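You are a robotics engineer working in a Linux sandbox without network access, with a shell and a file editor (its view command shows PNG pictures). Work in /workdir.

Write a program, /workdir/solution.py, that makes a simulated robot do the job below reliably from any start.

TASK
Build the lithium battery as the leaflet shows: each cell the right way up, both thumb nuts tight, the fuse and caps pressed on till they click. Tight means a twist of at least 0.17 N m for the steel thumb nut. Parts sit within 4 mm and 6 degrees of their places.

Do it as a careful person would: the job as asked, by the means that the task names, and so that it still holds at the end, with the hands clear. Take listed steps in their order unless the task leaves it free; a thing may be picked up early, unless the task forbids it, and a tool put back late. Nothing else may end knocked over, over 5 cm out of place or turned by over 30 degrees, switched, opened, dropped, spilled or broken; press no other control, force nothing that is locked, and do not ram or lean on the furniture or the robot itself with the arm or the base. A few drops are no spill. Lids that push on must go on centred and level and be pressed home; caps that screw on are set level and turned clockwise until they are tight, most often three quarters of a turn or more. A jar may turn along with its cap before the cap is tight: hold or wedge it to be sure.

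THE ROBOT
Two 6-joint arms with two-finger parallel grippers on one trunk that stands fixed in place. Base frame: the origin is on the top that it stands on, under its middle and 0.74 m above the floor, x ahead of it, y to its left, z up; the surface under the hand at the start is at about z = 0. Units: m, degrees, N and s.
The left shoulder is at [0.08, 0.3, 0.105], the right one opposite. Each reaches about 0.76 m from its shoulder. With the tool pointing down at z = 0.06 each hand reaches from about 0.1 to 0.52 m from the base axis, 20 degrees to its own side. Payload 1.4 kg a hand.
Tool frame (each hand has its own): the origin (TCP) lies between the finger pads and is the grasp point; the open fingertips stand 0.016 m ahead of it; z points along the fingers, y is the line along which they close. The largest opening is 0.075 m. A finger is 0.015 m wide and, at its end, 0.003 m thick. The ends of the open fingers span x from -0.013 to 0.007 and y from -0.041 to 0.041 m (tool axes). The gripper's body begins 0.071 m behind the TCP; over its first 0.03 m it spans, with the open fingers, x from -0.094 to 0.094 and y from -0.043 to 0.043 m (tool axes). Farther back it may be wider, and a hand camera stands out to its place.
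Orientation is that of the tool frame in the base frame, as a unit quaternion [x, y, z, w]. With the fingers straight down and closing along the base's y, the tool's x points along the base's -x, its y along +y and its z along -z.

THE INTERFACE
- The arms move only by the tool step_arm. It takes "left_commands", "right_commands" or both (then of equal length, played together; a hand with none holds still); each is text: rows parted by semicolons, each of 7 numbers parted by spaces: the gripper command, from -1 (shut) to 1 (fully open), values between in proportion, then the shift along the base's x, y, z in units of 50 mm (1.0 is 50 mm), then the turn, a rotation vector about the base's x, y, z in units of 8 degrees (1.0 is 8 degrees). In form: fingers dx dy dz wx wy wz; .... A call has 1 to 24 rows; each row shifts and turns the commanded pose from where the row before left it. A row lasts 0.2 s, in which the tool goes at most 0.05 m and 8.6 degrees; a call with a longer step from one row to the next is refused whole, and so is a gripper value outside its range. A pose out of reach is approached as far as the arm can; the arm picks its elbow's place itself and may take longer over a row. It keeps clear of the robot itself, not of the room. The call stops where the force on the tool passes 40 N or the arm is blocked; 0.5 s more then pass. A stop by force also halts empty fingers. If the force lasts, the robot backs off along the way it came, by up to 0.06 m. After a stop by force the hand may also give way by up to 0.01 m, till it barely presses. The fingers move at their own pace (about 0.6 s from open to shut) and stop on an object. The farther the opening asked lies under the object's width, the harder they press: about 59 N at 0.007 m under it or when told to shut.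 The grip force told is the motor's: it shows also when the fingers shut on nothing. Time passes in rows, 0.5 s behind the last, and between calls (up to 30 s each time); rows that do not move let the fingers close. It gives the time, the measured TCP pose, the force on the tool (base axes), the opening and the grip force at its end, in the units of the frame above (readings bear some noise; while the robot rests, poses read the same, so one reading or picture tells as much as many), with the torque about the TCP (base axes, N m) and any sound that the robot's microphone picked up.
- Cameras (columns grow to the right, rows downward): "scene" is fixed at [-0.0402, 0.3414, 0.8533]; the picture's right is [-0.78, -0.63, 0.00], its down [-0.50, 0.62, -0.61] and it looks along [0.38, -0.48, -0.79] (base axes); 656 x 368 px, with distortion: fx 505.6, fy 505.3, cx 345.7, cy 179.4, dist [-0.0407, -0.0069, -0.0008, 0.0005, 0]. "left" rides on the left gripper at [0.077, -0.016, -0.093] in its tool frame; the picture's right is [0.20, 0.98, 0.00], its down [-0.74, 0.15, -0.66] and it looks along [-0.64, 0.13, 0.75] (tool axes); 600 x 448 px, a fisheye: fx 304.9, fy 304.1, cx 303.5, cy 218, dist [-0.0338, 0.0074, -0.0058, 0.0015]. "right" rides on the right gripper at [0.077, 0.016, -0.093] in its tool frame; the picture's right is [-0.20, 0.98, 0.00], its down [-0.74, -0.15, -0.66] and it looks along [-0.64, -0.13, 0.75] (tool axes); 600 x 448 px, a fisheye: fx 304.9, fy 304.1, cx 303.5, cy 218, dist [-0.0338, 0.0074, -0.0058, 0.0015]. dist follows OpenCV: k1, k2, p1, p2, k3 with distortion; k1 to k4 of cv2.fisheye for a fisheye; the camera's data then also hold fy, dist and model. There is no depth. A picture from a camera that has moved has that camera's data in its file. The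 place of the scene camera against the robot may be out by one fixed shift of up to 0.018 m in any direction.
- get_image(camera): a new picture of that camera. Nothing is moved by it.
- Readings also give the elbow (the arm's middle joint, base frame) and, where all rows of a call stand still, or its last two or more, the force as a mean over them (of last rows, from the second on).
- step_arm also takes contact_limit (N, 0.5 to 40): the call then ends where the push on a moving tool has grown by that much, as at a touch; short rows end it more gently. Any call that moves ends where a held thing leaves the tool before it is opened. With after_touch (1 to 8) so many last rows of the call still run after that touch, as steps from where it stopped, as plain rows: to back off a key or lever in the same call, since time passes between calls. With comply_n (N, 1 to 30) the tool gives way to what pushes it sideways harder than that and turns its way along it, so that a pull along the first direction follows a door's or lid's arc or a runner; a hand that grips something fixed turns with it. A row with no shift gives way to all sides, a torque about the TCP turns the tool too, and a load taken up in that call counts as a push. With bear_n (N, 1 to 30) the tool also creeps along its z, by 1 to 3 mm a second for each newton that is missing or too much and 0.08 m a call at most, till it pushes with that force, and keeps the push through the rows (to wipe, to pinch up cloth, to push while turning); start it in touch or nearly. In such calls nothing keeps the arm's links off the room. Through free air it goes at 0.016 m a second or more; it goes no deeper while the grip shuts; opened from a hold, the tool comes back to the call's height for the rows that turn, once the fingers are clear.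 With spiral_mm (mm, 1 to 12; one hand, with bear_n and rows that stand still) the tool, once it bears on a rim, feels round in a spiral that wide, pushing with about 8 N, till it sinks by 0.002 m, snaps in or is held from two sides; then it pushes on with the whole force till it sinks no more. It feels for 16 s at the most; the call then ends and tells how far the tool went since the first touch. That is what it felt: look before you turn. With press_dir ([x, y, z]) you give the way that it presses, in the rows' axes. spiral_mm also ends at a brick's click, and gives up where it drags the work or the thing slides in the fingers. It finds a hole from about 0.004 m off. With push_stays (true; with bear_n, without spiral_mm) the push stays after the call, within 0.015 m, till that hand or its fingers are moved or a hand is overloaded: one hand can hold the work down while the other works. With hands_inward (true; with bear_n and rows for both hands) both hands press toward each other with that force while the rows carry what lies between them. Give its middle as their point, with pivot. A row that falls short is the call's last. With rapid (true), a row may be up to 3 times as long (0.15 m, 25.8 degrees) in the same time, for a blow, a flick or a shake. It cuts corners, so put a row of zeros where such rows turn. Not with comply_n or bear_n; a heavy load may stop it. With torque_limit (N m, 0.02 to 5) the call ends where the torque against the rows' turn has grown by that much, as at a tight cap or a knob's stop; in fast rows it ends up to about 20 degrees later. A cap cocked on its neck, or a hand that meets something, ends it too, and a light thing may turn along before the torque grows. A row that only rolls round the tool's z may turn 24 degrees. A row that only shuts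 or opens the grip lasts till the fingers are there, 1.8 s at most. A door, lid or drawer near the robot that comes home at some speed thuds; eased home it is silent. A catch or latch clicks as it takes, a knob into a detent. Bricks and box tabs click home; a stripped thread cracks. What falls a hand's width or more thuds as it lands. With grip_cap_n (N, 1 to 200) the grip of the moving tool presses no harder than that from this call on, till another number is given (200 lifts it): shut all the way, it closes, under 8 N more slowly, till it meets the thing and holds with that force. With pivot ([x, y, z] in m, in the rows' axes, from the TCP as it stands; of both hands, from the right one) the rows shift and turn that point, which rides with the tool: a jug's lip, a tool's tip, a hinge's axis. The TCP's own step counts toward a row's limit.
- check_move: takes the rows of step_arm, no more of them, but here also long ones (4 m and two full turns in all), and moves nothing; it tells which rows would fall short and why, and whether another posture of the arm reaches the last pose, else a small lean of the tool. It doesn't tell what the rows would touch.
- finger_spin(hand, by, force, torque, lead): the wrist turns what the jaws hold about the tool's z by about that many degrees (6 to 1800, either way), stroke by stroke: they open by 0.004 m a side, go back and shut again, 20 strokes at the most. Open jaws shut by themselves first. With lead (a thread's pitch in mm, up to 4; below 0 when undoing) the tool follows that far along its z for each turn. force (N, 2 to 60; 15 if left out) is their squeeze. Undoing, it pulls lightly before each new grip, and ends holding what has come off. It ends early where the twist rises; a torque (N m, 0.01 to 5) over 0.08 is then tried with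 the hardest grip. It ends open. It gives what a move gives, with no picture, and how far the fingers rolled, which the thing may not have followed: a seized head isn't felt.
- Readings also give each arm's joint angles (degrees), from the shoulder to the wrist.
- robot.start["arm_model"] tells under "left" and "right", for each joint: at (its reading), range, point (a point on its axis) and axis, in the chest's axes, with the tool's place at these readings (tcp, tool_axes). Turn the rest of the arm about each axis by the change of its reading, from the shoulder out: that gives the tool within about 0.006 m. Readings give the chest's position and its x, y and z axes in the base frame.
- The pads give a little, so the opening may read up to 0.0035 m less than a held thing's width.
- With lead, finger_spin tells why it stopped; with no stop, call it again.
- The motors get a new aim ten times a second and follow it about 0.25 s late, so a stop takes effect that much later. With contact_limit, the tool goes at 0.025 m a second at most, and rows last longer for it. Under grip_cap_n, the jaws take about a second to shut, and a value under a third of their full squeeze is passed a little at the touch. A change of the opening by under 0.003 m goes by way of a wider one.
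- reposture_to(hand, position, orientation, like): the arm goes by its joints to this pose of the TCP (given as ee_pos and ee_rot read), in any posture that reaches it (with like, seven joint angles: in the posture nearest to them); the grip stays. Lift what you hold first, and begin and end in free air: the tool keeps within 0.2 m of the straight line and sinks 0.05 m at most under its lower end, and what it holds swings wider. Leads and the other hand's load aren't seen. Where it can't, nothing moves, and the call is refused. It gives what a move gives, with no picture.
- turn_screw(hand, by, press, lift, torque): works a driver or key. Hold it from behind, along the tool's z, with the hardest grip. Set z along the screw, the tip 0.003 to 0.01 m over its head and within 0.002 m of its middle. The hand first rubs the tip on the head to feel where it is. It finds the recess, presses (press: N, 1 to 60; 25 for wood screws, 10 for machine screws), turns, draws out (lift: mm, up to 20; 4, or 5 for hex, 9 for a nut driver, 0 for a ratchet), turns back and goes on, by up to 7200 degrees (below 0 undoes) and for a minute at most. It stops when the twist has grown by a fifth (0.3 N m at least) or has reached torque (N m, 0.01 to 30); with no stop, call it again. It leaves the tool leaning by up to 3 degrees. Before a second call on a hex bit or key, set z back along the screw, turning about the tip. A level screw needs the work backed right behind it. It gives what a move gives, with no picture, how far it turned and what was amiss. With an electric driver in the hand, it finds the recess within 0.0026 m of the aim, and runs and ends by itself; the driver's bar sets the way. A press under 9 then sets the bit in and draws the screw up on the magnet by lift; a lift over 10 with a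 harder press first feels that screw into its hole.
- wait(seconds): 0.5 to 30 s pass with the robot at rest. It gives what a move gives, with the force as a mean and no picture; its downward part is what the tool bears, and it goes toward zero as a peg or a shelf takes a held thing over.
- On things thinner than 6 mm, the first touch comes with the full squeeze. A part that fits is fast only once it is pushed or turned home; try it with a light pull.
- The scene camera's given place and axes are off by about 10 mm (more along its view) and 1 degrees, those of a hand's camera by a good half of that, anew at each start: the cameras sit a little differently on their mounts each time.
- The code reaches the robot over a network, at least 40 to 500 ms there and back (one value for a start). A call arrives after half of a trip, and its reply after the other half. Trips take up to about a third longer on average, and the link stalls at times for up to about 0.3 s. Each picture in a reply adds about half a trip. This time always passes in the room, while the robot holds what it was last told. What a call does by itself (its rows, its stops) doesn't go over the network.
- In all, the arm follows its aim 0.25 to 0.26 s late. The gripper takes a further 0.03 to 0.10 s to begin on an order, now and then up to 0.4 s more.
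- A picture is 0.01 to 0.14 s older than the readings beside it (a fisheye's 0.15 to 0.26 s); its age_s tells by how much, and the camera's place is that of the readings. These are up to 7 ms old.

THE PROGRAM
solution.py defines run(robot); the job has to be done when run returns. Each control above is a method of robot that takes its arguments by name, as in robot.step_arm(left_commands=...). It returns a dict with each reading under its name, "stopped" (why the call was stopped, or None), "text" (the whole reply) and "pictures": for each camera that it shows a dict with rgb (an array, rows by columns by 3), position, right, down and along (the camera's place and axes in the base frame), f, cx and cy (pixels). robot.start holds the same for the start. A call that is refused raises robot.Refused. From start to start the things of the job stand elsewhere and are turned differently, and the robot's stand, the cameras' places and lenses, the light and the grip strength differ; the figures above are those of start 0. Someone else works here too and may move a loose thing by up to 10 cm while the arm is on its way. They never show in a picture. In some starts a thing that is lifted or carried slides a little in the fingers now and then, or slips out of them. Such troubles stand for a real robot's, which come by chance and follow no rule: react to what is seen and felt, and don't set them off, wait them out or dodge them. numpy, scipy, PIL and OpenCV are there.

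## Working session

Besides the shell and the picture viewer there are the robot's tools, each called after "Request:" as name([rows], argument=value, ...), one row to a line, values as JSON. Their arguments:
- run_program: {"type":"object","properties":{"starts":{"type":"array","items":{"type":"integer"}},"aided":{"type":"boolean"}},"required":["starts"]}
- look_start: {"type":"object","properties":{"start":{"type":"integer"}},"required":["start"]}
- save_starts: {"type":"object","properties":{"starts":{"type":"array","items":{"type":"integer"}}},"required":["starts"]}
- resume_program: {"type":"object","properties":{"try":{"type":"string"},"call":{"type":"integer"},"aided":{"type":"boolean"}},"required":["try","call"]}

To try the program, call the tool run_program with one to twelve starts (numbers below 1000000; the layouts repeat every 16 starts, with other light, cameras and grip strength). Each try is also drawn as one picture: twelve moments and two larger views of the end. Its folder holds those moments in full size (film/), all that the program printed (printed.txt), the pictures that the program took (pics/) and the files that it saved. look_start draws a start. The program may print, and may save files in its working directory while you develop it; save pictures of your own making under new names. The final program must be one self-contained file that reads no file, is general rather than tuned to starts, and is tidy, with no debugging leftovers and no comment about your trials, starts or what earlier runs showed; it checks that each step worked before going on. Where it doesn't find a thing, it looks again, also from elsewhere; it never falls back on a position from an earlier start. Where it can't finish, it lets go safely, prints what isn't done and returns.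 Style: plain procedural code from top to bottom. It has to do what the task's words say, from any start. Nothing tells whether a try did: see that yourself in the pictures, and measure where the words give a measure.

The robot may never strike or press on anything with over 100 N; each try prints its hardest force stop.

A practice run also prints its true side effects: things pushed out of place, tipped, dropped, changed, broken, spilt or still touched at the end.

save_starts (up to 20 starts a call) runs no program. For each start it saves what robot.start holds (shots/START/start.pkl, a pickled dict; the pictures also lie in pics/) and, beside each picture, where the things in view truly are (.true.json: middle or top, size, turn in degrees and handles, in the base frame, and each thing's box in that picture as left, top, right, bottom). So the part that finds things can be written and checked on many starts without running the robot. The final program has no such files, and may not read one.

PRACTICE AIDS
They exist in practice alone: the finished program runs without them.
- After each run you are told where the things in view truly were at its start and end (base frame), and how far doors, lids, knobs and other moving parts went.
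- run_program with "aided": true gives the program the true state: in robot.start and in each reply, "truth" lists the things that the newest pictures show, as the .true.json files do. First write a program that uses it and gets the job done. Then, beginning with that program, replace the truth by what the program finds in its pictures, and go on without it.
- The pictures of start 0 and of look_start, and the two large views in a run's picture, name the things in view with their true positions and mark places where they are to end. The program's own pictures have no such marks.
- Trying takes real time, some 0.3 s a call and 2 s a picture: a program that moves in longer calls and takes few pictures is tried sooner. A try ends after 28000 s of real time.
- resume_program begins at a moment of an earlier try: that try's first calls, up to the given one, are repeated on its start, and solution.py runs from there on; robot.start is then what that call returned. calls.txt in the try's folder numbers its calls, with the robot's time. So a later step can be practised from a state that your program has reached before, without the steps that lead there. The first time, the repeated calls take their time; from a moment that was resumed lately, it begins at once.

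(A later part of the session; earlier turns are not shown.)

```bash
cd /workdir; cat src/91_handle.py
```

```text
# ---------------------------------------------------------------- taking and setting down

def lift(robot, arm, height):
    goal = leaned(arm, at(z=height) @ tool_of(arm))
    if goal is not None:
        slide(robot, arm, goal)


def rise(robot, arm):
    """Draws the hand and its load straight up until they are above all parts."""
    held = ARMS[arm]['held']
    poses = column(arm, tool_of(arm), ARMS[arm]['opening'], held and (held['kind'], held['in hand']))
    if poses is None:
        lift(robot, arm, 40)
    else:
        follow(robot, arm, [joints_for(arm, pose) for pose in poses + poses[-1:]])


def reach_for(robot, part, way):
    """Brings the open fingers round a part, and forgets the part if it isn't there. Returns whether they are round it."""
    arm, grasp, opening = way['arm'], way['grasp'], way['width'] + PICK_ROOM
    part['pose'], ARMS[arm]['told opening'] = way['start'], opening
    if not take_turn(robot, arm) or not travel(robot, arm, column(arm, part['pose'] @ grasp, opening)[-1]):
        return False
    seen = False
    for height in (32, 4, 0):
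        view, before = look(robot, arm), part['pose']
        if height == 32:
            review(view, part['pose'], part)
        if in_view(view, part):
            seen = spot(view, part)
            if not seen:
                forget(part)
                return False
        goal = at(z=height) @ part['pose'] @ grasp
        if (apart(before, part['pose']) > 15 or leeway(joints_for(arm, part['pose'] @ grasp)) < 0
                or clearance(arm, part['pose'] @ grasp, opening, obstacles(part)) < 0):
            return False
        if height and not travel(robot, arm, leaned(arm, goal) if height > 20 else goal):
            return False
    return seen and (settle(robot, arm, goal, 1.0) or miss(tool_of(arm), goal) < 2.5)


def pick(robot, part, way):
    """Takes a part as planned. Returns whether it is in the hand."""
    arm, grasp = way['arm'], way['grasp']
    if not reach_for(robot, part, way):
        return False
    off = untwist(inv(tool_of(arm)) @ part['pose'] @ grasp)
    set_fingers(robot, arm, 0)
    part.update({'in hand': twist(off * [1, 0, 1, 0, 1, 0]) @ inv(grasp), 'width': way['width'], 'home': part['pose']})
    if abs(ARMS[arm]['opening'] + 1.2 - way['width']) > 3.5:
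        set_fingers(robot, arm, way['width'] + PICK_ROOM)
        rise(robot, arm)
        forget(part)
        return False
    ARMS[arm]['held'] = part
    rise(robot, arm)
    return holds(arm) and sight_load(look(robot, arm), fresh=True)


def let_go(robot, arm, room):
    """Takes the push off the held part, opens the fingers a little and draws them up."""
    nudge(robot, arm, tool_of(arm), touching=True)
    set_fingers(robot, arm, min(OPEN, ARMS[arm]['opening'] + 1 + room))
    ARMS[arm]['held'] = None
    lift(robot, arm, 35)


def set_down(robot, arm, pose):
    """Sets the held part on the bench, and forgets it unless it is seen to stay as planned. Returns whether it is let go there."""
    part = ARMS[arm]['held']
    for height in (30, 6):
        if not travel(robot, arm, leaned(arm, at(z=height) @ pose @ inv(part['in hand']))) or not sight_load(look(robot, arm)):
            return False
    goal = pose @ inv(part['in hand'])
    work_down(robot, arm, at(z=5) @ goal, at(z=-2) @ goal, pose[:3, 3], 3)
    part['pose'] = pose
    let_go(robot, arm, PICK_ROOM)
    if not upright(part['home']) or not spot(look(robot, arm), part):
        rise(robot, arm)
        forget(part)
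    return True


# ---------------------------------------------------------------- putting a part into its seat

# For each kind: what it sits on, how far above its seat it first meets that, the push (N) that it enters with,
# the radius in which it can slide about on the rim, and how far off it may land and still go in.
FITS = {'plus cell': ('holder', 20, 5.5, 1.5, 2), 'frame': ('holder', 37, 4, 1.5, 2.5), 'red link': ('frame', 9, 3.5, 1.5, 1.7),
        'cover': ('holder', 15, 4, 1.5, 2.5), 'nut': ('holder', 7.3, 3, 1, 1.7), 'fuse': ('cover', 8, 11, 0.6, 1.3),
        'red cap': ('red link', 12.7, 7, 0, 1.2), 'black cap': ('black link', 12.7, 7, 0, 1.2)}
FITS.update({'minus cell': FITS['plus cell'], 'black link': FITS['red link'], 'wide link': FITS['red link']})
# How high over its seat a part is clear of the battery; the hollow cover comes down over the rods before it meets them.
CLEAR = {kind: entry[1] for kind, entry in FITS.items()} | {'cover': 28}
CLICKING = ('fuse', 'red cap', 'black cap')


def glance(robot, arm, view):
    """Moves the load aside to see the battery that it hides. Returns False if the battery isn't seen where it should be."""
    held, points, count, best = ARMS[arm]['held'], obstacles(ARMS[arm]['held']), 45, None
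    for radius in (50, 75, 110):
        for yaw in ALL_ROUND[::2]:
            pose = leaned(arm, at(*carry(turn(z=yaw), [radius, 0, 3])) @ view['tool'])
            if pose is not None and clearance(arm, pose, view['opening'], points, (held['kind'], held['in hand'])) > 6:
                count, best = max((count, best), (stack_in_sight(view, pose), pose), key=lambda entry: entry[0])
        if count > IN_SIGHT:
            break
    if not travel(robot, arm, best):
        return True
    view = look(robot, arm)
    return sight_load(view) and (sight_stack(view) or count < IN_SIGHT)


def watch(robot, arm, anchor, insist=False):
    """Looks at the held part and, unless it hides that, at what it goes onto. Returns whether all is as it should be."""
    view = look(robot, arm)
    if not sight_load(view):
        return False
    if stack_in_sight(view, view['tool']) < IN_SIGHT or not sight_stack(view):
        return not insist or glance(robot, arm, view)
    top = top_of_stack()
    if anchor is not top:
        pose, support, count = sight(view, anchor, SEATED, reaches=REACHES[-3:])
        if support > 0.45 and count > 20:
            anchor.update(pose=pose, seat=top['seat'] @ inv(top['pose']) @ pose)
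    return True


def tool_over(part, anchor, seat, height, aside=(0, 0)):
    """The tool's pose that holds the part so high over its seat, and so far aside."""
    return anchor['pose'] @ seat @ at(*aside, height) @ inv(part['in hand'])


def off_seat(part, anchor, seat):
    return untwist(inv(anchor['pose'] @ seat) @ part['pose'])


def height_over(part, anchor, seat):
    """How high the part's highest corner stands over its place in the seat."""
    return carry(inv(anchor['pose'] @ seat) @ part['pose'], 0.9 * corners(SHAPES[part['kind']][0], 0))[:, 2].max()


def gauge(robot, arm, goal):
    """Stands a low part on the battery for a moment, beside its seat, which shows just how far from the camera it is held."""
    part, top = ARMS[arm]['held'], top_of_stack()
    points, load, roof = obstacles(part), (part['kind'], part['in hand']), top['pose'] @ at(z=SHAPES[top['kind']][0][6])
    spots = level_grid(np.arange(-84, 85, 7), np.arange(-35, 36, 7), 0).reshape(-1, 3)
    aside = np.abs(spots - carry(inv(roof), goal[:3, 3]))[:, :2]
    spots = carry(roof, spots[np.all((aside > 6.5) & (aside < 20), axis=1)] if is_link(part) else spots)
    part['gauged'] = True
    for spot in sorted(spots, key=lambda spot: norm(spot - goal[:3, 3])):
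        tools = [at(*spot - goal[:3, 3] + [0, 0, height]) @ goal @ inv(part['in hand']) for height in (0, 7, 16, 25)]
        if all(leeway(joints_for(arm, tool)) > DEG and clearance(arm, tool, part['width'], points, load) > 6
               for tool in tools[1:]) and travel(robot, arm, tools[1]):
            break
    else:
        return True
    work_down(robot, arm, at(z=5) @ tools[0], tools[0], spot, 3.5)
    view = look(robot, arm)
    if not sight_load(view):
        return False
    if sight_stack(view):
        ray = carry(part['pose'], [0, 0, 12]) - eye_of(view)
        shift = ray * (SHAPES[top['kind']][0][6] - (inv(top['pose']) @ part['pose'])[2, 3]) / ray[2]
        if norm(shift) < 10:
            part['in hand'] = inv(view['tool']) @ at(*shift) @ part['pose']
    part['gauged'] = True
    slide(robot, arm, tools[-1])
    return True


def needs_gauging(part):
    return (is_small(part) or is_link(part)) and not part['gauged']


def approach(robot, arm, anchor, seat):
    """Brings the held part close over its seat. Returns whether it got there and, as it is held, can go on."""
    part = ARMS[arm]['held']
    above = column(arm, tool_over(part, anchor, seat, 0), ARMS[arm]['opening'], (part['kind'], part['in hand']))
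    if above is None or not travel(robot, arm, above[-1]) or not watch(robot, arm, anchor):
        return False
    if needs_gauging(part) and not gauge(robot, arm, anchor['pose'] @ seat):
        return False
    hover = CLEAR[part['kind']] + 10
    if not travel(robot, arm, leaned(arm, tool_over(part, anchor, seat, hover))) or not watch(robot, arm, anchor, insist=True):
        return False
    over_seat, in_seat = (tool_over(part, anchor, seat, height) for height in (hover, 0))
    if leeway(joints_for(arm, in_seat)) < 0 or clearance(arm, in_seat, part['width'] + RELEASE_ROOM, obstacles(part)) < -1:
        return False
    return miss(tool_of(arm), over_seat) < 15 or travel(robot, arm, leaned(arm, over_seat))


def next_aim(misses, catch):
    """Where the mouth most likely is, against where it is seen to be, after these touchdowns have missed it."""
    grid = level_grid(*[np.arange(-6, 6.1, 0.5)] * 2, 0)[..., :2]
    odds = np.exp(-norm(grid, axis=-1) / 1.5)
    for missed in misses:
        odds *= 1 - 0.85 * np.exp(-(norm(grid - missed, axis=-1) / catch) ** 4)
    return grid.reshape(-1, 2)[cv2.GaussianBlur(odds, (0, 0), catch).argmax()]


def enter(robot, arm, anchor, seat):
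    """Feels the held part into the mouth of its seat, trying round about if need be. Returns whether it is in."""
    part, misses = ARMS[arm]['held'], []
    _, mouth, force, radius, catch = FITS[part['kind']]
    for _ in range(10):
        aside = next_aim(misses, catch)
        if not misses:
            slide(robot, arm, tool_over(part, anchor, seat, mouth + 5), 7)
        for _ in range(4):
            nudge(robot, arm, tool_over(part, anchor, seat, mouth + 3, aside))
            if not watch(robot, arm, anchor) or needs_gauging(part):
                return False
            off = off_seat(part, anchor, seat) - [*aside, mouth + 3, 0, 0, 0]
            if norm(off[:2]) < 0.6 * catch and abs(off[2]) < 2 and norm(off[3:]) < 1.2 * DEG:
                break
        work_down(robot, arm, tool_over(part, anchor, seat, mouth + 2, aside), tool_over(part, anchor, seat, mouth - 1, aside),
                  part['pose'][:3, 3], force, radius)
        if not watch(robot, arm, anchor):
            return False
        landed = off_seat(part, anchor, seat)[:2]
        if height_over(part, anchor, seat) < mouth - 2.5 and norm(landed) < (4.5 if is_small(part) else 8):
            return True
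        if needs_gauging(part):
            return False
        misses.append(aside if radius > 0.8 else landed)
        if norm(landed) > 4:
            slide(robot, arm, at(z=mouth + 3 - off_seat(part, anchor, seat)[2]) @ tool_of(arm))
    return False


def push_home(robot, arm, anchor, seat):
    """Works the part down into its seat, until it clicks if it is of that kind. Returns whether it is there."""
    part = ARMS[arm]['held']
    clicks = part['kind'] in CLICKING
    for force in (14, 19, 26) if clicks else (4, 6, 9):
        start = tool_over(part, anchor, seat, max(0, off_seat(part, anchor, seat)[2] - 2))
        work_down(robot, arm, start, tool_over(part, anchor, seat, 0), part['pose'][:3, 3], force)
        if not watch(robot, arm, anchor):
            return False
        if height_over(part, anchor, seat) < 3.5 and (not clicks or any('snap' in sound for sound in HEARD)):
            return True
    return height_over(part, anchor, seat) < 1.3


def sits(view, part):
    """Whether a part is seen in its seat."""
    if not sight_stack(view):
        return False
    if part is top_of_stack():
        return abs(part_of('holder')['pose'][2, 3]) < 5 and part['pose'][2, 2] > np.cos(2.5 * DEG)
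    pose, support, _ = sight(view, part, SEATED * [1, 1, 30, 1, 1, 1])
    return support > 0.33 and norm(untwist(inv(part['pose']) @ pose)[:3]) < 6


def leave(robot, arm, anchor, seat):
    """Lets go of the part in its seat and looks at it, if need be twice. Returns whether it is seen there."""
    part = ARMS[arm]['held']
    unturned = at(*seat[:3, 3])
    part.update(seat=anchor['seat'] @ unturned, pose=anchor['pose'] @ unturned)
    let_go(robot, arm, RELEASE_ROOM)
    if sits(look(robot, arm), part):
        return True
    view = look_from(robot, arm, over(arm, *part['pose'][:2, 3], yaw_of(tool_of(arm) @ DOWN), 190))
    return view is not None and sits(view, part)
```

```bash
cd /workdir; cat src/92_nuts.py src/93_task.py
```

```text
# ---------------------------------------------------------------- turning the thumb nuts
# Angles here count clockwise, seen from above.

# The light grip (N) slips on the nut before it can do harm. The twists (N m) are as read, with the wrist's friction.
LIGHT_GRIP, HARD_GRIP = 24, 200
SNUG, TIGHT = 0.17, 0.35
CLEAR_OF_NUT, TURN = 34, 2 * np.pi


def nut_pose(nut):
    """A nut halfway down its thread, where the fingers stay while it turns."""
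    return level(nut['pose']) @ at(z=-2.5)


def plan_strokes(nut):
    """The arm, the grasp and the first and last angle of the longest stroke about the nut's rod; or None."""
    points, pose, best = obstacles(nut), nut_pose(nut), (20 * DEG, None)
    angles = np.arange(48) * 7.5 * DEG
    for (grasp, _, cost), arm in itertools.product(grasps_of('nut'), SIDE):
        tools = [pose @ at(yaw=-angle) @ grasp for angle in angles]
        free = [min(leeway(joints_for(arm, at(z=z) @ tool)) for z in (0, 6)) > 3 * DEG
                and clearance(arm, tool, CLEAR_OF_NUT, points) > 3 for tool in tools]
        count, first = max((np.argmin(np.append(np.roll(free, -first), False)), first) for first in range(48))
        if angles[count - 1] * (count > 0) - cost > best[0]:
            best = angles[count - 1] - cost, {'arm': arm, 'grasp': grasp, 'first': angles[first], 'last': angles[first] + angles[count - 1]}
    return best[1]


def on_nut(nut, strokes, angle):
    return nut_pose(nut) @ at(yaw=-angle) @ strokes['grasp']


def angle_of(nut, strokes):
    """The angle at which the tool stands."""
    middle = (strokes['first'] + strokes['last']) / 2
    return middle - yaw_of(tool_of(strokes['arm']) @ inv(on_nut(nut, strokes, middle)))


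def swing_to(robot, nut, strokes, angle, step=7.5 * DEG, **options):
    """Turns the tool about the rod."""
    start = angle_of(nut, strokes)
    angles = np.append(np.linspace(start, angle, int(abs(angle - start) / step) + 2)[1:], angle)
    return follow(robot, strokes['arm'], [joints_for(strokes['arm'], on_nut(nut, strokes, angle)) for angle in angles], **options)


def go_to_nut(robot, nut):
    """Puts open fingers round a nut on its rod. Returns the plan of the strokes, or None."""
    strokes = plan_strokes(nut)
    if strokes is None or not take_turn(robot, strokes['arm']):
        return None
    arm, middle = strokes['arm'], (strokes['first'] + strokes['last']) / 2
    ARMS[arm]['told opening'] = CLEAR_OF_NUT + 4
    for height in (30, 0):
        pose = leaned(arm, at(z=height) @ on_nut(nut, strokes, middle)) if height else on_nut(nut, strokes, middle)
        if pose is None or not travel(robot, arm, pose) or not sight_stack(look(robot, arm)):
            return None
    return strokes


def grip_nut(robot, nut, strokes, angle, force):
    """Opens the fingers, turns them to an angle and shuts them again. Returns whether they hold the nut."""
    arm = strokes['arm']
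    if ARMS[arm]['told opening'] < CLEAR_OF_NUT:
        set_fingers(robot, arm, CLEAR_OF_NUT)
    swing_to(robot, nut, strokes, angle)
    set_fingers(robot, arm, 0, grip_cap_n=force)
    return abs(ARMS[arm]['opening'] - 23) < 3


def run_nut(robot, nut, strokes, amount):
    """Runs a nut down by so much, or back if that is below zero. Returns whether it became snug on the way; None if it is missed."""
    start, end = (strokes['first'], strokes['last'])[::int(np.sign(amount))]
    while abs(amount) > DEG:
        if not grip_nut(robot, nut, strokes, start, LIGHT_GRIP if amount > 0 else HARD_GRIP):
            return None
        stroke = min(amount, end - start, key=abs)
        reply = swing_to(robot, nut, strokes, start + stroke, touching=True)
        if amount > 0 and (reply['stopped'] or reply[strokes['arm'] + '_wrist_torque'][2] > SNUG):
            return True
        amount -= stroke
    return False


def tighten(robot, nut, strokes):
    """Turns a snug nut on in small steps until the twist is there twice running. Returns whether it is."""
    for _ in range(int(3 * TURN / (strokes['last'] - strokes['first']))):
        if not grip_nut(robot, nut, strokes, strokes['first'], HARD_GRIP):
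            return False
        felt = 0
        for angle in np.arange(strokes['first'] + 5 * DEG, strokes['last'], 9 * DEG):
            before, felt = felt, swing_to(robot, nut, strokes, angle, 3 * DEG, touching=True)[strokes['arm'] + '_wrist_torque'][2]
            if min(before, felt) > TIGHT:
                return True
    return False


def leave_nut(robot, strokes):
    nudge(robot, strokes['arm'], tool_of(strokes['arm']), touching=True)
    set_fingers(robot, strokes['arm'], CLEAR_OF_NUT, grip_cap_n=HARD_GRIP)
    rise(robot, strokes['arm'])


def fasten(robot, first, second):
    """Tightens both nuts. Returns whether both are tight.

    The rods stand outside the cells, so one nut alone would tip the cover like a see-saw. The first nut therefore
    stops short of the cover, and the second is eased again before the first comes down.
    """
    for nut, amounts, finish in ((first, [4.2], False), (second, [9, -0.55], False), (first, [5], True), (second, [], True)):
        strokes = go_to_nut(robot, nut)
        if strokes is None:
            return False
        done = all(run_nut(robot, nut, strokes, amount * TURN) is not None for amount in amounts)
        done = done and (not finish or tighten(robot, nut, strokes))
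        leave_nut(robot, strokes)
        if not done:
            return False
    return True


# ---------------------------------------------------------------- when something has gone wrong

def look_closer(robot, part):
    """Finds a part once more from close by, which tells better whether it is one and how it lies."""
    kind, (x, y, _) = part['kind'], middle_of(part['kind'], part['pose'])
    arms = sorted(SIDE, key=lambda arm: norm([x, y] - foot(arm)[:2]))
    for arm, height, yaw in itertools.product(arms, (75, 115), (0, -50, 50)):
        view = look_from(robot, arm, over(arm, x, y, yaw * DEG, height))
        if view is not None and in_view(view, part):
            forget(part)
            adopt({kind: finds_after_fall(view, kind, around(at(x, y), 20))})
            return


def search(robot, arm, place):
    """Looks for the missing parts, first round a place and then all over the bench. Returns whether all are found."""
    (x, y), middle = place[:2, 3], part_of('holder')['pose'][1, 3]
    close_by = [(own, (x + dx, y + dy, yaw * DEG)) for own in sorted(SIDE, key=lambda own: own != arm)
                for dx, dy, yaw in ((20, 0, 0), (0, -60, -60), (0, 60, 60))]
    for own, station in close_by + [(own, station) for own in STATIONS for station in stations(own, middle)]:
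        view = look_from(robot, own, over(own, *station))
        if view is None:
            continue
        for part in review(view, place) if apart(view['tool'], place) < 100 else []:
            forget(part)
        for part in adopt({kind: finds_after_fall(view, kind, BARE_BENCH) for kind in NEEDED if missing(kind)}):
            if part['kind'] in FALLS:
                look_closer(robot, part)
        if not any(map(missing, NEEDED)):
            return True
    return False


def free_hand(robot, arm):
    """Sets what the hand still holds on the bench, or forgets where that is if it has lost it, and draws the hand up."""
    part = ARMS[arm]['held']
    if holds(arm):
        rise(robot, arm)
        grasp, others = inv(part['in hand']), (obstacles(part), solids_but(part))
        rests = [at(yaw=yaw) for yaw in np.arange(0, PERIOD[part['kind']] + 0.1, np.pi / 4)]
        places = sorted(holdable(part['kind'], alike(part['kind'], part['home'], *free_places(part, rests)), grasp, part['width']),
                        key=lambda pose: access(arm, part['kind'], pose, grasp, part['width'] + PICK_ROOM, 10, *others))
        for pose in (*places[:1], part['home'], *places[1:4]):
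            if not holds(arm) or set_down(robot, arm, pose):
                break
    if ARMS[arm]['held'] is not None and not holds(arm):
        ARMS[arm]['held'] = None
        forget(part)
    rise(robot, arm)


def came_out(robot, arm, part):
    """Whether a part that was put into its seat turns up on the bench."""
    lacking = missing(part['kind'])
    NEEDED[part['kind']] += 1
    search(robot, arm, part['pose'])
    turned_up = missing(part['kind']) <= lacking
    NEEDED[part['kind']] -= 1
    if turned_up:
        forget(part)
    return turned_up


# ---------------------------------------------------------------- the job

def choose(kind, seat):
    """A loose part of this kind and the way to its seat or, where that is awkward, to a better place on the bench."""
    anchor, plumb = part_of(FITS[kind][0]), CLEAR[kind] + 8
    goal = at(*anchor['pose'][:2, 3], anchor['seat'][2, 3], yaw_of(anchor['pose'])) @ seat
    best, chosen = {'cost': np.inf}, None
    parts = sorted((part for part in loose() if part['kind'] == kind and upright(part['pose'])),
                   key=lambda part: -remoteness(part['pose']))
    for part in parts:
        way = best['cost'] > 1.4 and plan(part, [goal], plumb)
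        if way and way['cost'] < best['cost']:
            best, chosen = {**way, 'seat': seat @ inv(goal) @ way['end']}, part
    for part in parts:
        way = best['cost'] > 1.7 and part['moves'] < 2 and plan_relay(part, rests_of(part, yaw_of(goal)), [goal], plumb)
        if way and way['cost'] + 0.3 < best['cost']:
            best, chosen = way, part
    return chosen, chosen and best


def next_move(kind, seat):
    """The part to be moved next and its way: one that has fallen over, else one of this kind; or None twice."""
    for part in loose():
        way = not upright(part['pose']) and plan_rescue(part)
        if way:
            return part, way
    return choose(kind, seat)


def make_way(kind, seat):
    """A neighbour that hinders the next move, and the way to take it aside; or None twice."""
    wanted = [part['pose'] for part in loose() if part['kind'] == kind]
    near = [(min(apart(part['pose'], pose) for pose in wanted + [part_of(FITS[kind][0])['pose'] @ seat]), part)
            for part in loose() if wanted and upright(part['pose']) and part['moves'] < 2]
    everything, hindering = PARTS[:], []
    for _, part in [entry for entry in sorted(near, key=lambda entry: entry[0]) if 0 < entry[0] < 200][:5]:
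        forget(part)
        hindering.insert(0, part)
        if next_move(kind, seat)[1]:
            break
    else:
        hindering = []
    PARTS[:] = everything
    return next(((part, way) for part, way in zip(hindering, map(plan_aside, hindering)) if way), (None, None))


def put_in(robot, arm, seat):
    """Puts the held part into a seat. Returns whether it is seen to sit there."""
    part = ARMS[arm]['held']
    anchor = part_of(FITS[part['kind']][0])
    HEARD.clear()
    for _ in range(3):
        if all(step(robot, arm, anchor, seat) for step in (approach, enter, push_home)):
            return leave(robot, arm, anchor, seat) or not came_out(robot, arm, part)
        if not holds(arm):
            return False
        nudge(robot, arm, tool_of(arm), touching=True)
        rise(robot, arm)
        if not sight_load(look(robot, arm), fresh=True):
            return False
    return False


def move(robot, part, way):
    """Takes a part to its seat or its new place as planned, and clears up if need be. Returns whether it got there."""
    arm = way['arm']
    done = pick(robot, part, way) and (put_in(robot, arm, way['seat']) if 'seat' in way else set_down(robot, arm, way['end']))
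    part['moves'] += done
    if not done:
        FAILED.append((part['kind'], arm, way['grasp']))
    if not done or not is_known(part):
        place = tool_of(arm) if ARMS[arm]['held'] else part['pose']
        free_hand(robot, arm)
        if not holds(arm):
            search(robot, arm, place)
    return done


def build_in(robot, kind, seat):
    """Fetches a part of this kind and puts it into a seat, trying again if that goes wrong. Returns whether it is in."""
    FAILED.clear()
    for _ in range(16):
        if any(map(holds, SIDE)):
            return False
        part, way = next_move(kind, seat)
        if not way and missing(kind) and search(robot, 'right', part_of('holder')['pose']):
            continue
        if not way:
            part, way = make_way(kind, seat)
        if not way:
            return False
        if move(robot, part, way) and 'seat' in way:
            return True
    return False


def make_room(robot):
    """Moves those low parts away from the holder that the growing battery would shut in."""
    for part in [part for part in loose() if (is_small(part) or is_link(part)) and upright(part['pose'])]:
        way = is_known(part) and not any(map(holds, SIDE)) and hemmed_in(part, part['pose']) and plan_aside(part)
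        if way:
            move(robot, part, way)


def steps():
    """The leaflet's steps in their order: a name and the seats that are filled in it."""
    wells = [('plus cell' if x in COLUMNS[::2] else 'minus cell', at(x, y, 6)) for x in COLUMNS for y in ROWS]
    wells.sort(key=lambda well: -remoteness(part_of('holder')['pose'] @ well[1]))
    return [('cells', wells),
            ('frame', [('frame', at(z=76))]),
            ('links', [('wide link', at()), ('red link', at(-54)), ('black link', at(54))]),
            ('cover', [('cover', at(z=85))]),
            ('nuts', [('nut', at(x, 0, 105.7)) for x in RODS]),
            ('fuse', [('fuse', at(0, -20, 14.7))]),
            ('caps', [(kind, at(0, -12, 24.8)) for kind in ('red cap', 'black cap')])]


def build(robot, undone):
    """Works through the steps, striking each off the list once it is done."""
    if not survey(robot):
        print('Not all parts were found.')
        return
    for name, seats in steps():
        if name in ('cells', 'frame', 'cover'):
            make_room(robot)
        for kind, seat in seats:
            if not build_in(robot, kind, seat):
                print(f'A {kind} could not be put in.')
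                return
        if name == 'nuts' and not fasten(robot, *[part for part in PARTS if part['kind'] == 'nut']):
            print('The nuts could not be tightened.')
            return
        undone.remove(name)


def finish(robot):
    """Leaves both hands empty and clear of the work."""
    for arm in SIDE:
        free_hand(robot, arm)
        if holds(arm):
            slide(robot, arm, at(z=-tool_of(arm)[2, 3]) @ tool_of(arm), contact_limit=8)
            let_go(robot, arm, PICK_ROOM)
    for arm in SIDE:
        park(robot, arm)


def run(robot):
    undone = ['cells', 'frame', 'links', 'cover', 'nuts', 'fuse', 'caps']
    begin(robot)
    try:
        build(robot, undone)
    except robot.Refused as refusal:
        print('The robot refused a call:', refusal)
    finish(robot)
    print('Not done: ' + ', '.join(undone) if undone else 'The battery is built.')
```

```bash
cd /workdir; cat src/3_vision.py src/4_calib.py
```

```text
# ---------------------------------------------------------------- pictures

# Hues as (log red / green, log blue / green) against the bench's wood, which evens out the light.
HUES = (('bench', 0, 0), ('bench', 0.08, -0.15), ('bench', -0.08, 0.12), ('grey', -0.42, 0.78), ('grey', -0.28, 0.48),
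        ('teal', -1.3, 0.62), ('teal', -2.2, 0.72), ('green', -1.2, -0.05), ('green', -2.1, -0.3),
        ('red', 0.8, 0.6), ('red', 1.3, 0.15), ('red', 2.1, 0.3), ('orange', 0.32, -0.22), ('orange', 0.7, -0.8),
        ('orange', 0.95, -1.8), ('yellow', -0.05, -0.8), ('yellow', 0.1, -1.9))
HUE_STEPS = np.arange(-3, 3, 0.04)
HUE_CHART = np.array([COLOURS.index(hue[0]) for hue in HUES], np.uint8)[
    np.argmin([np.hypot(HUE_STEPS[:, None] - red, HUE_STEPS - blue) for _, red, blue in HUES], axis=0)]
# How well a seen colour fits an expected one: sheen makes black and teal look grey, and steel mirrors the bench.
ALSO_SEEN_AS = {('black', 'grey'): 0.45, ('grey', 'black'): 0.3, ('steel', 'grey'): 1, ('steel', 'black'): 0.4,
                ('steel', 'bench'): 0.45, ('teal', 'grey'): 0.35, ('teal', 'black'): 0.3}
LIKENESS = np.array([[ALSO_SEEN_AS.get((wanted, seen), wanted == seen) for seen in COLOURS] for wanted in COLOURS], np.float32)
BENCH = (80, 560), (-640, 360)


def project(view, points):
    """The pixels at which points of the base frame are seen."""
    local = carry(inv(view['tool'] @ view['mount']), points)
    radius = np.hypot(local[..., 0], local[..., 1]) + 1e-9
    angle = np.arctan2(radius, local[..., 2])
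    bent = angle * np.polyval([*view['dist'][::-1], 1], np.minimum(angle, 1.3) ** 2)
    return local[..., :2] * (bent / radius)[..., None] * view['focal'] + view['centre']


def points_at(view, pixels, depth):
    """The points, at this depth before the camera, that are seen at these pixels."""
    flat = cv2.fisheye.undistortPoints(((pixels - view['centre']) / view['focal'])[:, None], np.eye(3), np.array(view['dist']))
    return carry(view['tool'] @ view['mount'], depth * np.c_[flat[:, 0], np.ones(len(flat))])


def eye_of(view):
    return (view['tool'] @ view['mount'])[:3, 3]


def in_picture(view, pixels):
    size = view['light'].shape[1::-1]
    return np.all((pixels > 4) & (pixels < np.subtract(size, 5)), axis=-1) & (norm(pixels - view['centre'], axis=-1) < 298)


def in_sight(view, points, grown=1.0):
    """Which points lie in the picture and not behind the hand."""
    hand = hand_solids(view['tool'], view['opening'])[:-2]
    return in_picture(view, project(view, points)) & ~hidden(hand, eye_of(view), points, grown)


def sample(image, pixels, mode=cv2.INTER_LINEAR):
    return cv2.remap(image, np.atleast_2d(pixels[..., 0]).astype(np.float32),
                     np.atleast_2d(pixels[..., 1]).astype(np.float32), mode, borderMode=cv2.BORDER_REPLICATE)


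def make_view(arm, picture, opening):
    given = np.eye(4)
    given[:3] = np.array([picture['right'], picture['down'], picture['along'], np.multiply(picture['position'], 1000)]).T
    joints = inverse(arm, given @ inv(GIVEN_MOUNT[arm]))
    light = cv2.GaussianBlur((picture['rgb'].astype(np.float32) / 255 + 0.01) ** 2.2, (0, 0), 0.6)
    return {'arm': arm, 'joints': joints, 'tool': tool_at(arm, joints), 'mount': ARMS[arm]['mount'],
            'opening': opening, 'light': light, 'dist': picture['dist'],
            'focal': np.array([picture['f'], picture['fy']]), 'centre': np.array([picture['cx'], picture['cy']])}


def colours_of(view):
    """The picture as numbers of COLOURS."""
    if 'colours' not in view:
        points = level_grid(np.arange(*BENCH[0], 6), np.arange(*BENCH[1], 6), 0).reshape(-1, 3)
        seen = np.log(sample(view['light'], project(view, points[in_sight(view, points, 5)]))[0])
        warm = seen[(np.abs(seen[:, 0] - seen[:, 1] - 0.46) < 0.35) & (np.abs(seen[:, 2] - seen[:, 1] + 0.77) < 0.3)]
        if len(warm) > 100:
            ARMS[view['arm']]['wood'] = np.exp(np.median(warm, axis=0))
        logs = np.log(view['light'] / ARMS[view['arm']]['wood'] + [0.007, 0.01, 0.022])
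        steps = np.clip((logs[..., ::2] - logs[..., 1:2] + 3) / 0.04, 0, len(HUE_STEPS) - 1).astype(int)
        colours = HUE_CHART[steps[..., 0], steps[..., 1]]
        dark = np.where(colours == COLOURS.index('grey'), logs[..., 1] < -0.9, logs.max(axis=2) < -2.3)
        colours[dark] = COLOURS.index('black')
        view['colours'] = colours * open_pixels(view)
    return view['colours']


def open_pixels(view):
    """Which pixels show the room rather than the hand or the lens's rim."""
    height, width = view['light'].shape[:2]
    pixels = level_grid(np.arange(1.5, width, 4), np.arange(1.5, height, 4), 0)[..., :2].reshape(-1, 2)
    coarse = in_sight(view, points_at(view, pixels, 200), 1.5).reshape(width // 4, height // 4).T
    return coarse.repeat(4, axis=0).repeat(4, axis=1)


def colours_at(view, points):
    return sample(colours_of(view), project(view, points), cv2.INTER_NEAREST)


# ---------------------------------------------------------------- fitting shapes to edges

def nearest_edges(view, pixels, normals, reach):
    """How far along its normal the likeliest edge lies from each pixel, and how clear it is (0 to 1)."""
    if not len(pixels):
        return np.zeros((2, 0))
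    steps = np.arange(-reach - 1, reach + 1.01, 0.25)
    across = pixels[:, None] + steps[:, None] * normals[:, None]
    along = normals[:, None, ::-1] * [-1, 1]
    profile = sum(sample(view['light'], across + k * along, cv2.INTER_CUBIC) for k in (-1, 0, 1)) / 3
    slope = norm(profile[:, 4:] - profile[:, :-4], axis=2)
    contrast = slope * 0.4 / np.sqrt(np.maximum(profile[:, 2:-2].mean(axis=2), 0) + 0.01)
    peaks = (slope[:, 1:-1] >= slope[:, :-2]) & (slope[:, 1:-1] > slope[:, 2:])
    merit = peaks * np.minimum(contrast, 0.05 + 0.2 * contrast)[:, 1:-1] * np.exp(-(steps[3:-3] / reach) ** 2)
    rows, best = np.arange(len(pixels)), merit.argmax(axis=1) + 1
    before, peak, after = (slope[rows, best + k] for k in (-1, 0, 1))
    offsets = steps[best + 2] + 0.25 * np.clip(0.5 * (before - after) / (before - 2 * peak + after - 1e-9), -1, 1)
    return offsets, np.clip(contrast[rows, best] / 0.03 - 0.25, 0, 1) * (merit.max(axis=1) > 0)


def visible_edges(view, kind, pose, others, riders=()):
    """The edges, in its own frame, that the camera sees of a shape and of the parts (kind, pose on it) that it bears."""
    if kind == 'fingers':
        return FINGER_EDGES
    eye, edges, solids = eye_of(view), [], []
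    for piece, within in [(kind, np.eye(4)), *riders]:
        own = np.vstack([EDGES[piece], upright_edges(SHAPES[piece], carry(inv(pose @ within), eye))])
        edges.append(np.hstack([carry(within, own[:, :3]), own[:, 3:] @ within[:3, :3].T]))
        solids += solids_of(piece, within)
    edges = np.vstack(edges)
    edges = edges[~hidden(solids, carry(inv(pose), eye), edges[:, :3], -0.4)]
    points = carry(pose, edges[:, :3])
    return edges[in_sight(view, points) & ~hidden(others, eye, points, 0.8)]


def in_pixels(view, pose, edges):
    """Where the edges of a shape in this pose are seen, and their normals there."""
    pixels = project(view, carry(pose, edges[:, :3]))
    tangents = project(view, carry(pose, edges[:, :3] + 0.1 * edges[:, 3:])) - pixels
    return pixels, tangents[:, ::-1] * [1, -1] / (norm(tangents, axis=1)[:, None] + 1e-9)


def found_edges(offsets, clear):
    return np.sqrt(clear) * np.exp(-(offsets / 0.8) ** 2)


def fit(view, kind, pose, spread, others=(), reaches=(7, 4, 2.5, 1.5), axes=None, riders=()):
    """Moves a shape onto the picture's edges, by about the spread (along and about its own or the given axes).

    Returns the pose, the share of its visible edges that the picture shows, and their number.
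    """
    axes = pose if axes is None else axes
    change, stiffness, within = np.zeros(6), 1 / np.square(spread), inv(axes) @ pose
    for reach in reaches:
        now = axes @ twist(change) @ within
        edges = visible_edges(view, kind, now, others, riders)
        if len(edges) < 10:
            return pose, 0.0, 0
        pixels, normals = in_pixels(view, now, edges)
        offsets, clear = nearest_edges(view, pixels, normals, reach)
        nudged = np.array([carry(axes @ twist(change + 1e-4 * unit) @ within, edges[:, :3]) for unit in np.eye(6)])
        slopes = ((project(view, nudged) - pixels) * normals).sum(axis=2) / 1e-4
        step = np.zeros(6)
        for width in np.array([1.0, 0.5, 0.3, 0.2, 0.2]) * reach:
            weighted = slopes * clear / (1 + ((offsets - step @ slopes) / width) ** 2) ** 2 / 0.5 ** 2
            step = np.linalg.solve(weighted @ slopes.T + np.diag(stiffness), weighted @ offsets - stiffness * change)
        change += step
    return axes @ twist(change) @ within, found_edges(offsets - step @ slopes, clear).mean(), len(edges)


def agreement(view, kind, pose, others):
    """How well a part's edges and the picture's edges round about account for each other (0 to 1)."""
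    if 'ridges' not in view:
        ridges = cv2.Canny(np.uint8(250 * np.sqrt(view['light'])), 45, 90, L2gradient=True) * open_pixels(view)
        view['ridges'] = np.argwhere(ridges)[:, ::-1]
    edges = visible_edges(view, kind, pose, others)
    if len(edges) < 10:
        return 0.0
    pixels, normals = in_pixels(view, pose, edges)
    middle, spacing = pixels.mean(axis=0), 1 + 2.5 * view['focal'][0] / norm(eye_of(view) - pose[:3, 3])
    ridges = view['ridges'][norm(view['ridges'] - middle, axis=1) < 1.5 * norm(pixels - middle, axis=1).max()]
    if len(ridges) < 10:
        return 0.0
    offsets = ridges[~hidden(others, eye_of(view), points_at(view, ridges, 600), 2), None] - pixels
    own = (np.abs((offsets * normals).sum(axis=2)) < 1.3) & (norm(offsets, axis=2) < spacing)
    crowding = (norm(pixels[:, None] - pixels, axis=2) < spacing).sum(axis=1)
    support = np.average(found_edges(*nearest_edges(view, pixels, normals, 1.5)), weights=1 / crowding)
    return np.sqrt(support * own.any(axis=1).sum() / (len(own) + 5))


def colour_match(view, kind, pose, others=()):
    """How well the picture has the part's colours where it should (0 to 1), and how much of the part it shows."""
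    points, inner, colours = (values[::1 + len(values) // 500] for values in SKINS[kind])
    facing = ~hidden(SOLIDS[kind], carry(inv(pose), eye_of(view)), points, -0.4)
    points, colours = carry(pose, inner[facing]), colours[facing]
    seen = colours_at(view, points)[0]
    shown = (seen > 0) & ~hidden(others, eye_of(view), points, 0)
    if shown.sum() < 10:
        return 0.0, 0.0
    counts = np.bincount(colours[shown])
    matches = np.bincount(colours[shown], LIKENESS[colours, seen][shown]) / np.maximum(counts, 1)
    return np.exp(np.average(np.log(0.1 + 0.9 * matches), weights=np.sqrt(counts))), shown.mean()


# ---------------------------------------------------------------- finding parts

def evidence(views, prism, xs, ys, height):
    """Maps from -1 to 1: that a place lies on the prism's top, and that it lies beside the prism."""
    likeness = LIKENESS[COLOURS.index(prism[7])]
    on, beside, count = np.zeros((3, len(xs), len(ys)), np.float32)
    for view in views:
        top, bottom = (colours_at(view, level_grid(xs, ys, height + z)) for z in (prism[6], prism[5]))
        weight = (top > 0) / (1 + np.hypot(xs[:, None] - eye_of(view)[0], ys - eye_of(view)[1]) / 150) ** 2
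        on += weight * (2 * likeness[top] - 1)
        beside += weight * np.where((likeness[top] == 1) & (likeness[bottom] == 1), -1, 1)
        count += weight
    return on / (count + 0.01), beside / (count + 0.01)


def guesses(views, kind, area, count, height=0):
    """The likeliest poses of a part that stands at this height, by the colours of its tops."""
    shape = SHAPES[kind]
    size = np.hypot(*shape[0][3:5]) / 2 + 6
    step = 1.2 + size / 30
    edge = int(size / step)
    xs, ys = (np.arange(low - size, high + size, step) for low, high in area)
    offsets = step * np.arange(-edge, edge + 1)
    yaws = np.arange(0, PERIOD[kind] + 1e-6, 2.5 * step / size)
    scores, total = np.zeros((len(yaws), len(xs), len(ys)), np.float32), 0
    for prism in shape:
        if not prism[7] or prism[3] < size / 2 - 7 or not on_top(shape, prism, level_grid(offsets, offsets, 0)).any():
            continue
        on, beside = evidence(views, prism, xs, ys, height)
        total += prism[3]
        for score, yaw in zip(scores, yaws):
            local = carry(turn(z=-yaw), level_grid(offsets, offsets, 0))
            top, outside = on_top(shape, prism, local), gap(prism, local)
            ring = (outside > 1) & (outside < 3 + 2 * step)
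            for hole in (other for other in shape if not other[7] and other[5] == 0):
                ring |= (gap(hole, local) < -1) & (outside < 0)
            score += prism[3] * (cv2.filter2D(on, -1, top / max(top.sum(), 1)) + cv2.filter2D(beside, -1, ring / ring.sum()))
    best = scores.max(axis=0)[edge:-edge, edge:-edge] / total
    peaks = np.argwhere((best >= cv2.dilate(best, np.ones((7, 7)))) & (best > 0.7))
    return [at(xs[i], ys[j], height, yaws[scores[:, i, j].argmax()])
            for i, j in peaks[np.argsort(-best[tuple(peaks.T)])][:count] + edge]


def around(pose, radius):
    return [(centre - radius, centre + radius) for centre in pose[:2, 3]]


# ---------------------------------------------------------------- calibration

LANDMARKS = ('holder', 'frame', 'cover')
ERROR_SPREAD = np.array([1.5, 1.5, 2, 2.5, 2.5, 2.5, 0.7, 0.7]) * DEG
MOUNT_SPREAD = np.array([5, 5, 5, 0.4 * DEG, 0.4 * DEG, 0.4 * DEG])
LOOSE = np.array([20, 20, 20, 4 * DEG, 4 * DEG, 10 * DEG])


def fit_mount(view):
    """Where the camera sits on the hand, from the open fingers' outline; None if that isn't seen."""
    camera, given = view['tool'] @ view['mount'], GIVEN_MOUNT[view['arm']]
    starts = [camera @ inv(given) @ at(*shift) for shift in itertools.product((-9, -3, 3, 9), repeat=3)]
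    tool, support, _ = max((fit(view, 'fingers', start, MOUNT_SPREAD) for start in starts), key=lambda found: found[1])
    tool, support, _ = fit(view, 'fingers', camera @ inv(given) @ at(*(given @ inv(camera) @ tool)[:3, 3]), MOUNT_SPREAD, (), (4, 2, 1.5))
    return inv(tool) @ camera if support > 0.58 else None


def sight_landmarks(view, earlier):
    """The poses of the big parts as the camera sees them, whatever the errors of the arm."""
    sightings = {}
    for kind in LANDMARKS:
        known = [other['tool'] @ other['mount'] @ other['sightings'][kind] for other in earlier if kind in other['sightings']]
        area = around(known[-1], 60) if known else BENCH
        starts = [pose @ at(yaw=yaw) for pose in guesses([view], kind, area, 3) for yaw in (0, np.pi)[:1 + (kind == 'cover')]]
        fits = [fit(view, kind, start, LOOSE, (), (14, 10, 7, 4, 2.5, 1.5)) for start in starts]
        pose, support, count = max(fits, key=lambda found: found[1], default=(None, 0, 0))
        if support > 0.55 and count > 0.4 * len(EDGES[kind]) and colour_match(view, kind, pose)[0] > 0.6:
            sightings[kind] = inv(view['tool'] @ view['mount']) @ pose
    return sightings


def like(pose, model, period):
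    """Of the poses in which a part looks the same, the one that is turned most like the model."""
    off = yaw_of(inv(pose) @ model)
    return pose @ at(yaw=period * round(off / period) if period else off)


def calibrate(views):
    """Fits the joints' errors and the cameras' mounts so that all views agree on the big parts."""
    marks = {}
    for view in views:
        for kind, seen in view['sightings'].items():
            pose = view['tool'] @ view['mount'] @ seen
            marks.setdefault(kind, [pose[0, 3], pose[1, 3], yaw_of(pose)])

    def misfits(values):
        for arm, own in zip(SIDE, values[:28].reshape(2, 14)):
            ARMS[arm].update(errors=own[:8] * ERROR_SPREAD, mount=GIVEN_MOUNT[arm] @ twist(own[8:] * MOUNT_SPREAD))
        places = dict(zip(marks, np.reshape(list(marks.values()), (-1, 3)) + values[28:].reshape(-1, 3) * [1, 1, DEG]))
        rows = []
        for view in views:
            view.update(tool=tool_at(view['arm'], view['joints']), mount=ARMS[view['arm']]['mount'])
            if view['fitted mount'] is not None:
                rows.append(untwist(view['mount'] @ inv(view['fitted mount'])) / [0.5, 0.5, 0.5, 0.01, 0.01, 0.01])
            for kind, seen in view['sightings'].items():
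                x, y, yaw = places[kind]
                pose = like(view['tool'] @ view['mount'] @ seen, at(x, y, 0, yaw), PERIOD[kind])
                rows.append(untwist(at(yaw=-yaw) @ at(-x, -y) @ pose) / [1, 1, 1, 0.006, 0.006, 0.005])
        rows = np.ravel(rows)
        return np.concatenate([values[:28], rows / (1 + (rows / 3) ** 2) ** 0.25])

    return misfits(least_squares(misfits, np.zeros(28 + 3 * len(marks)), max_nfev=8).x)
```

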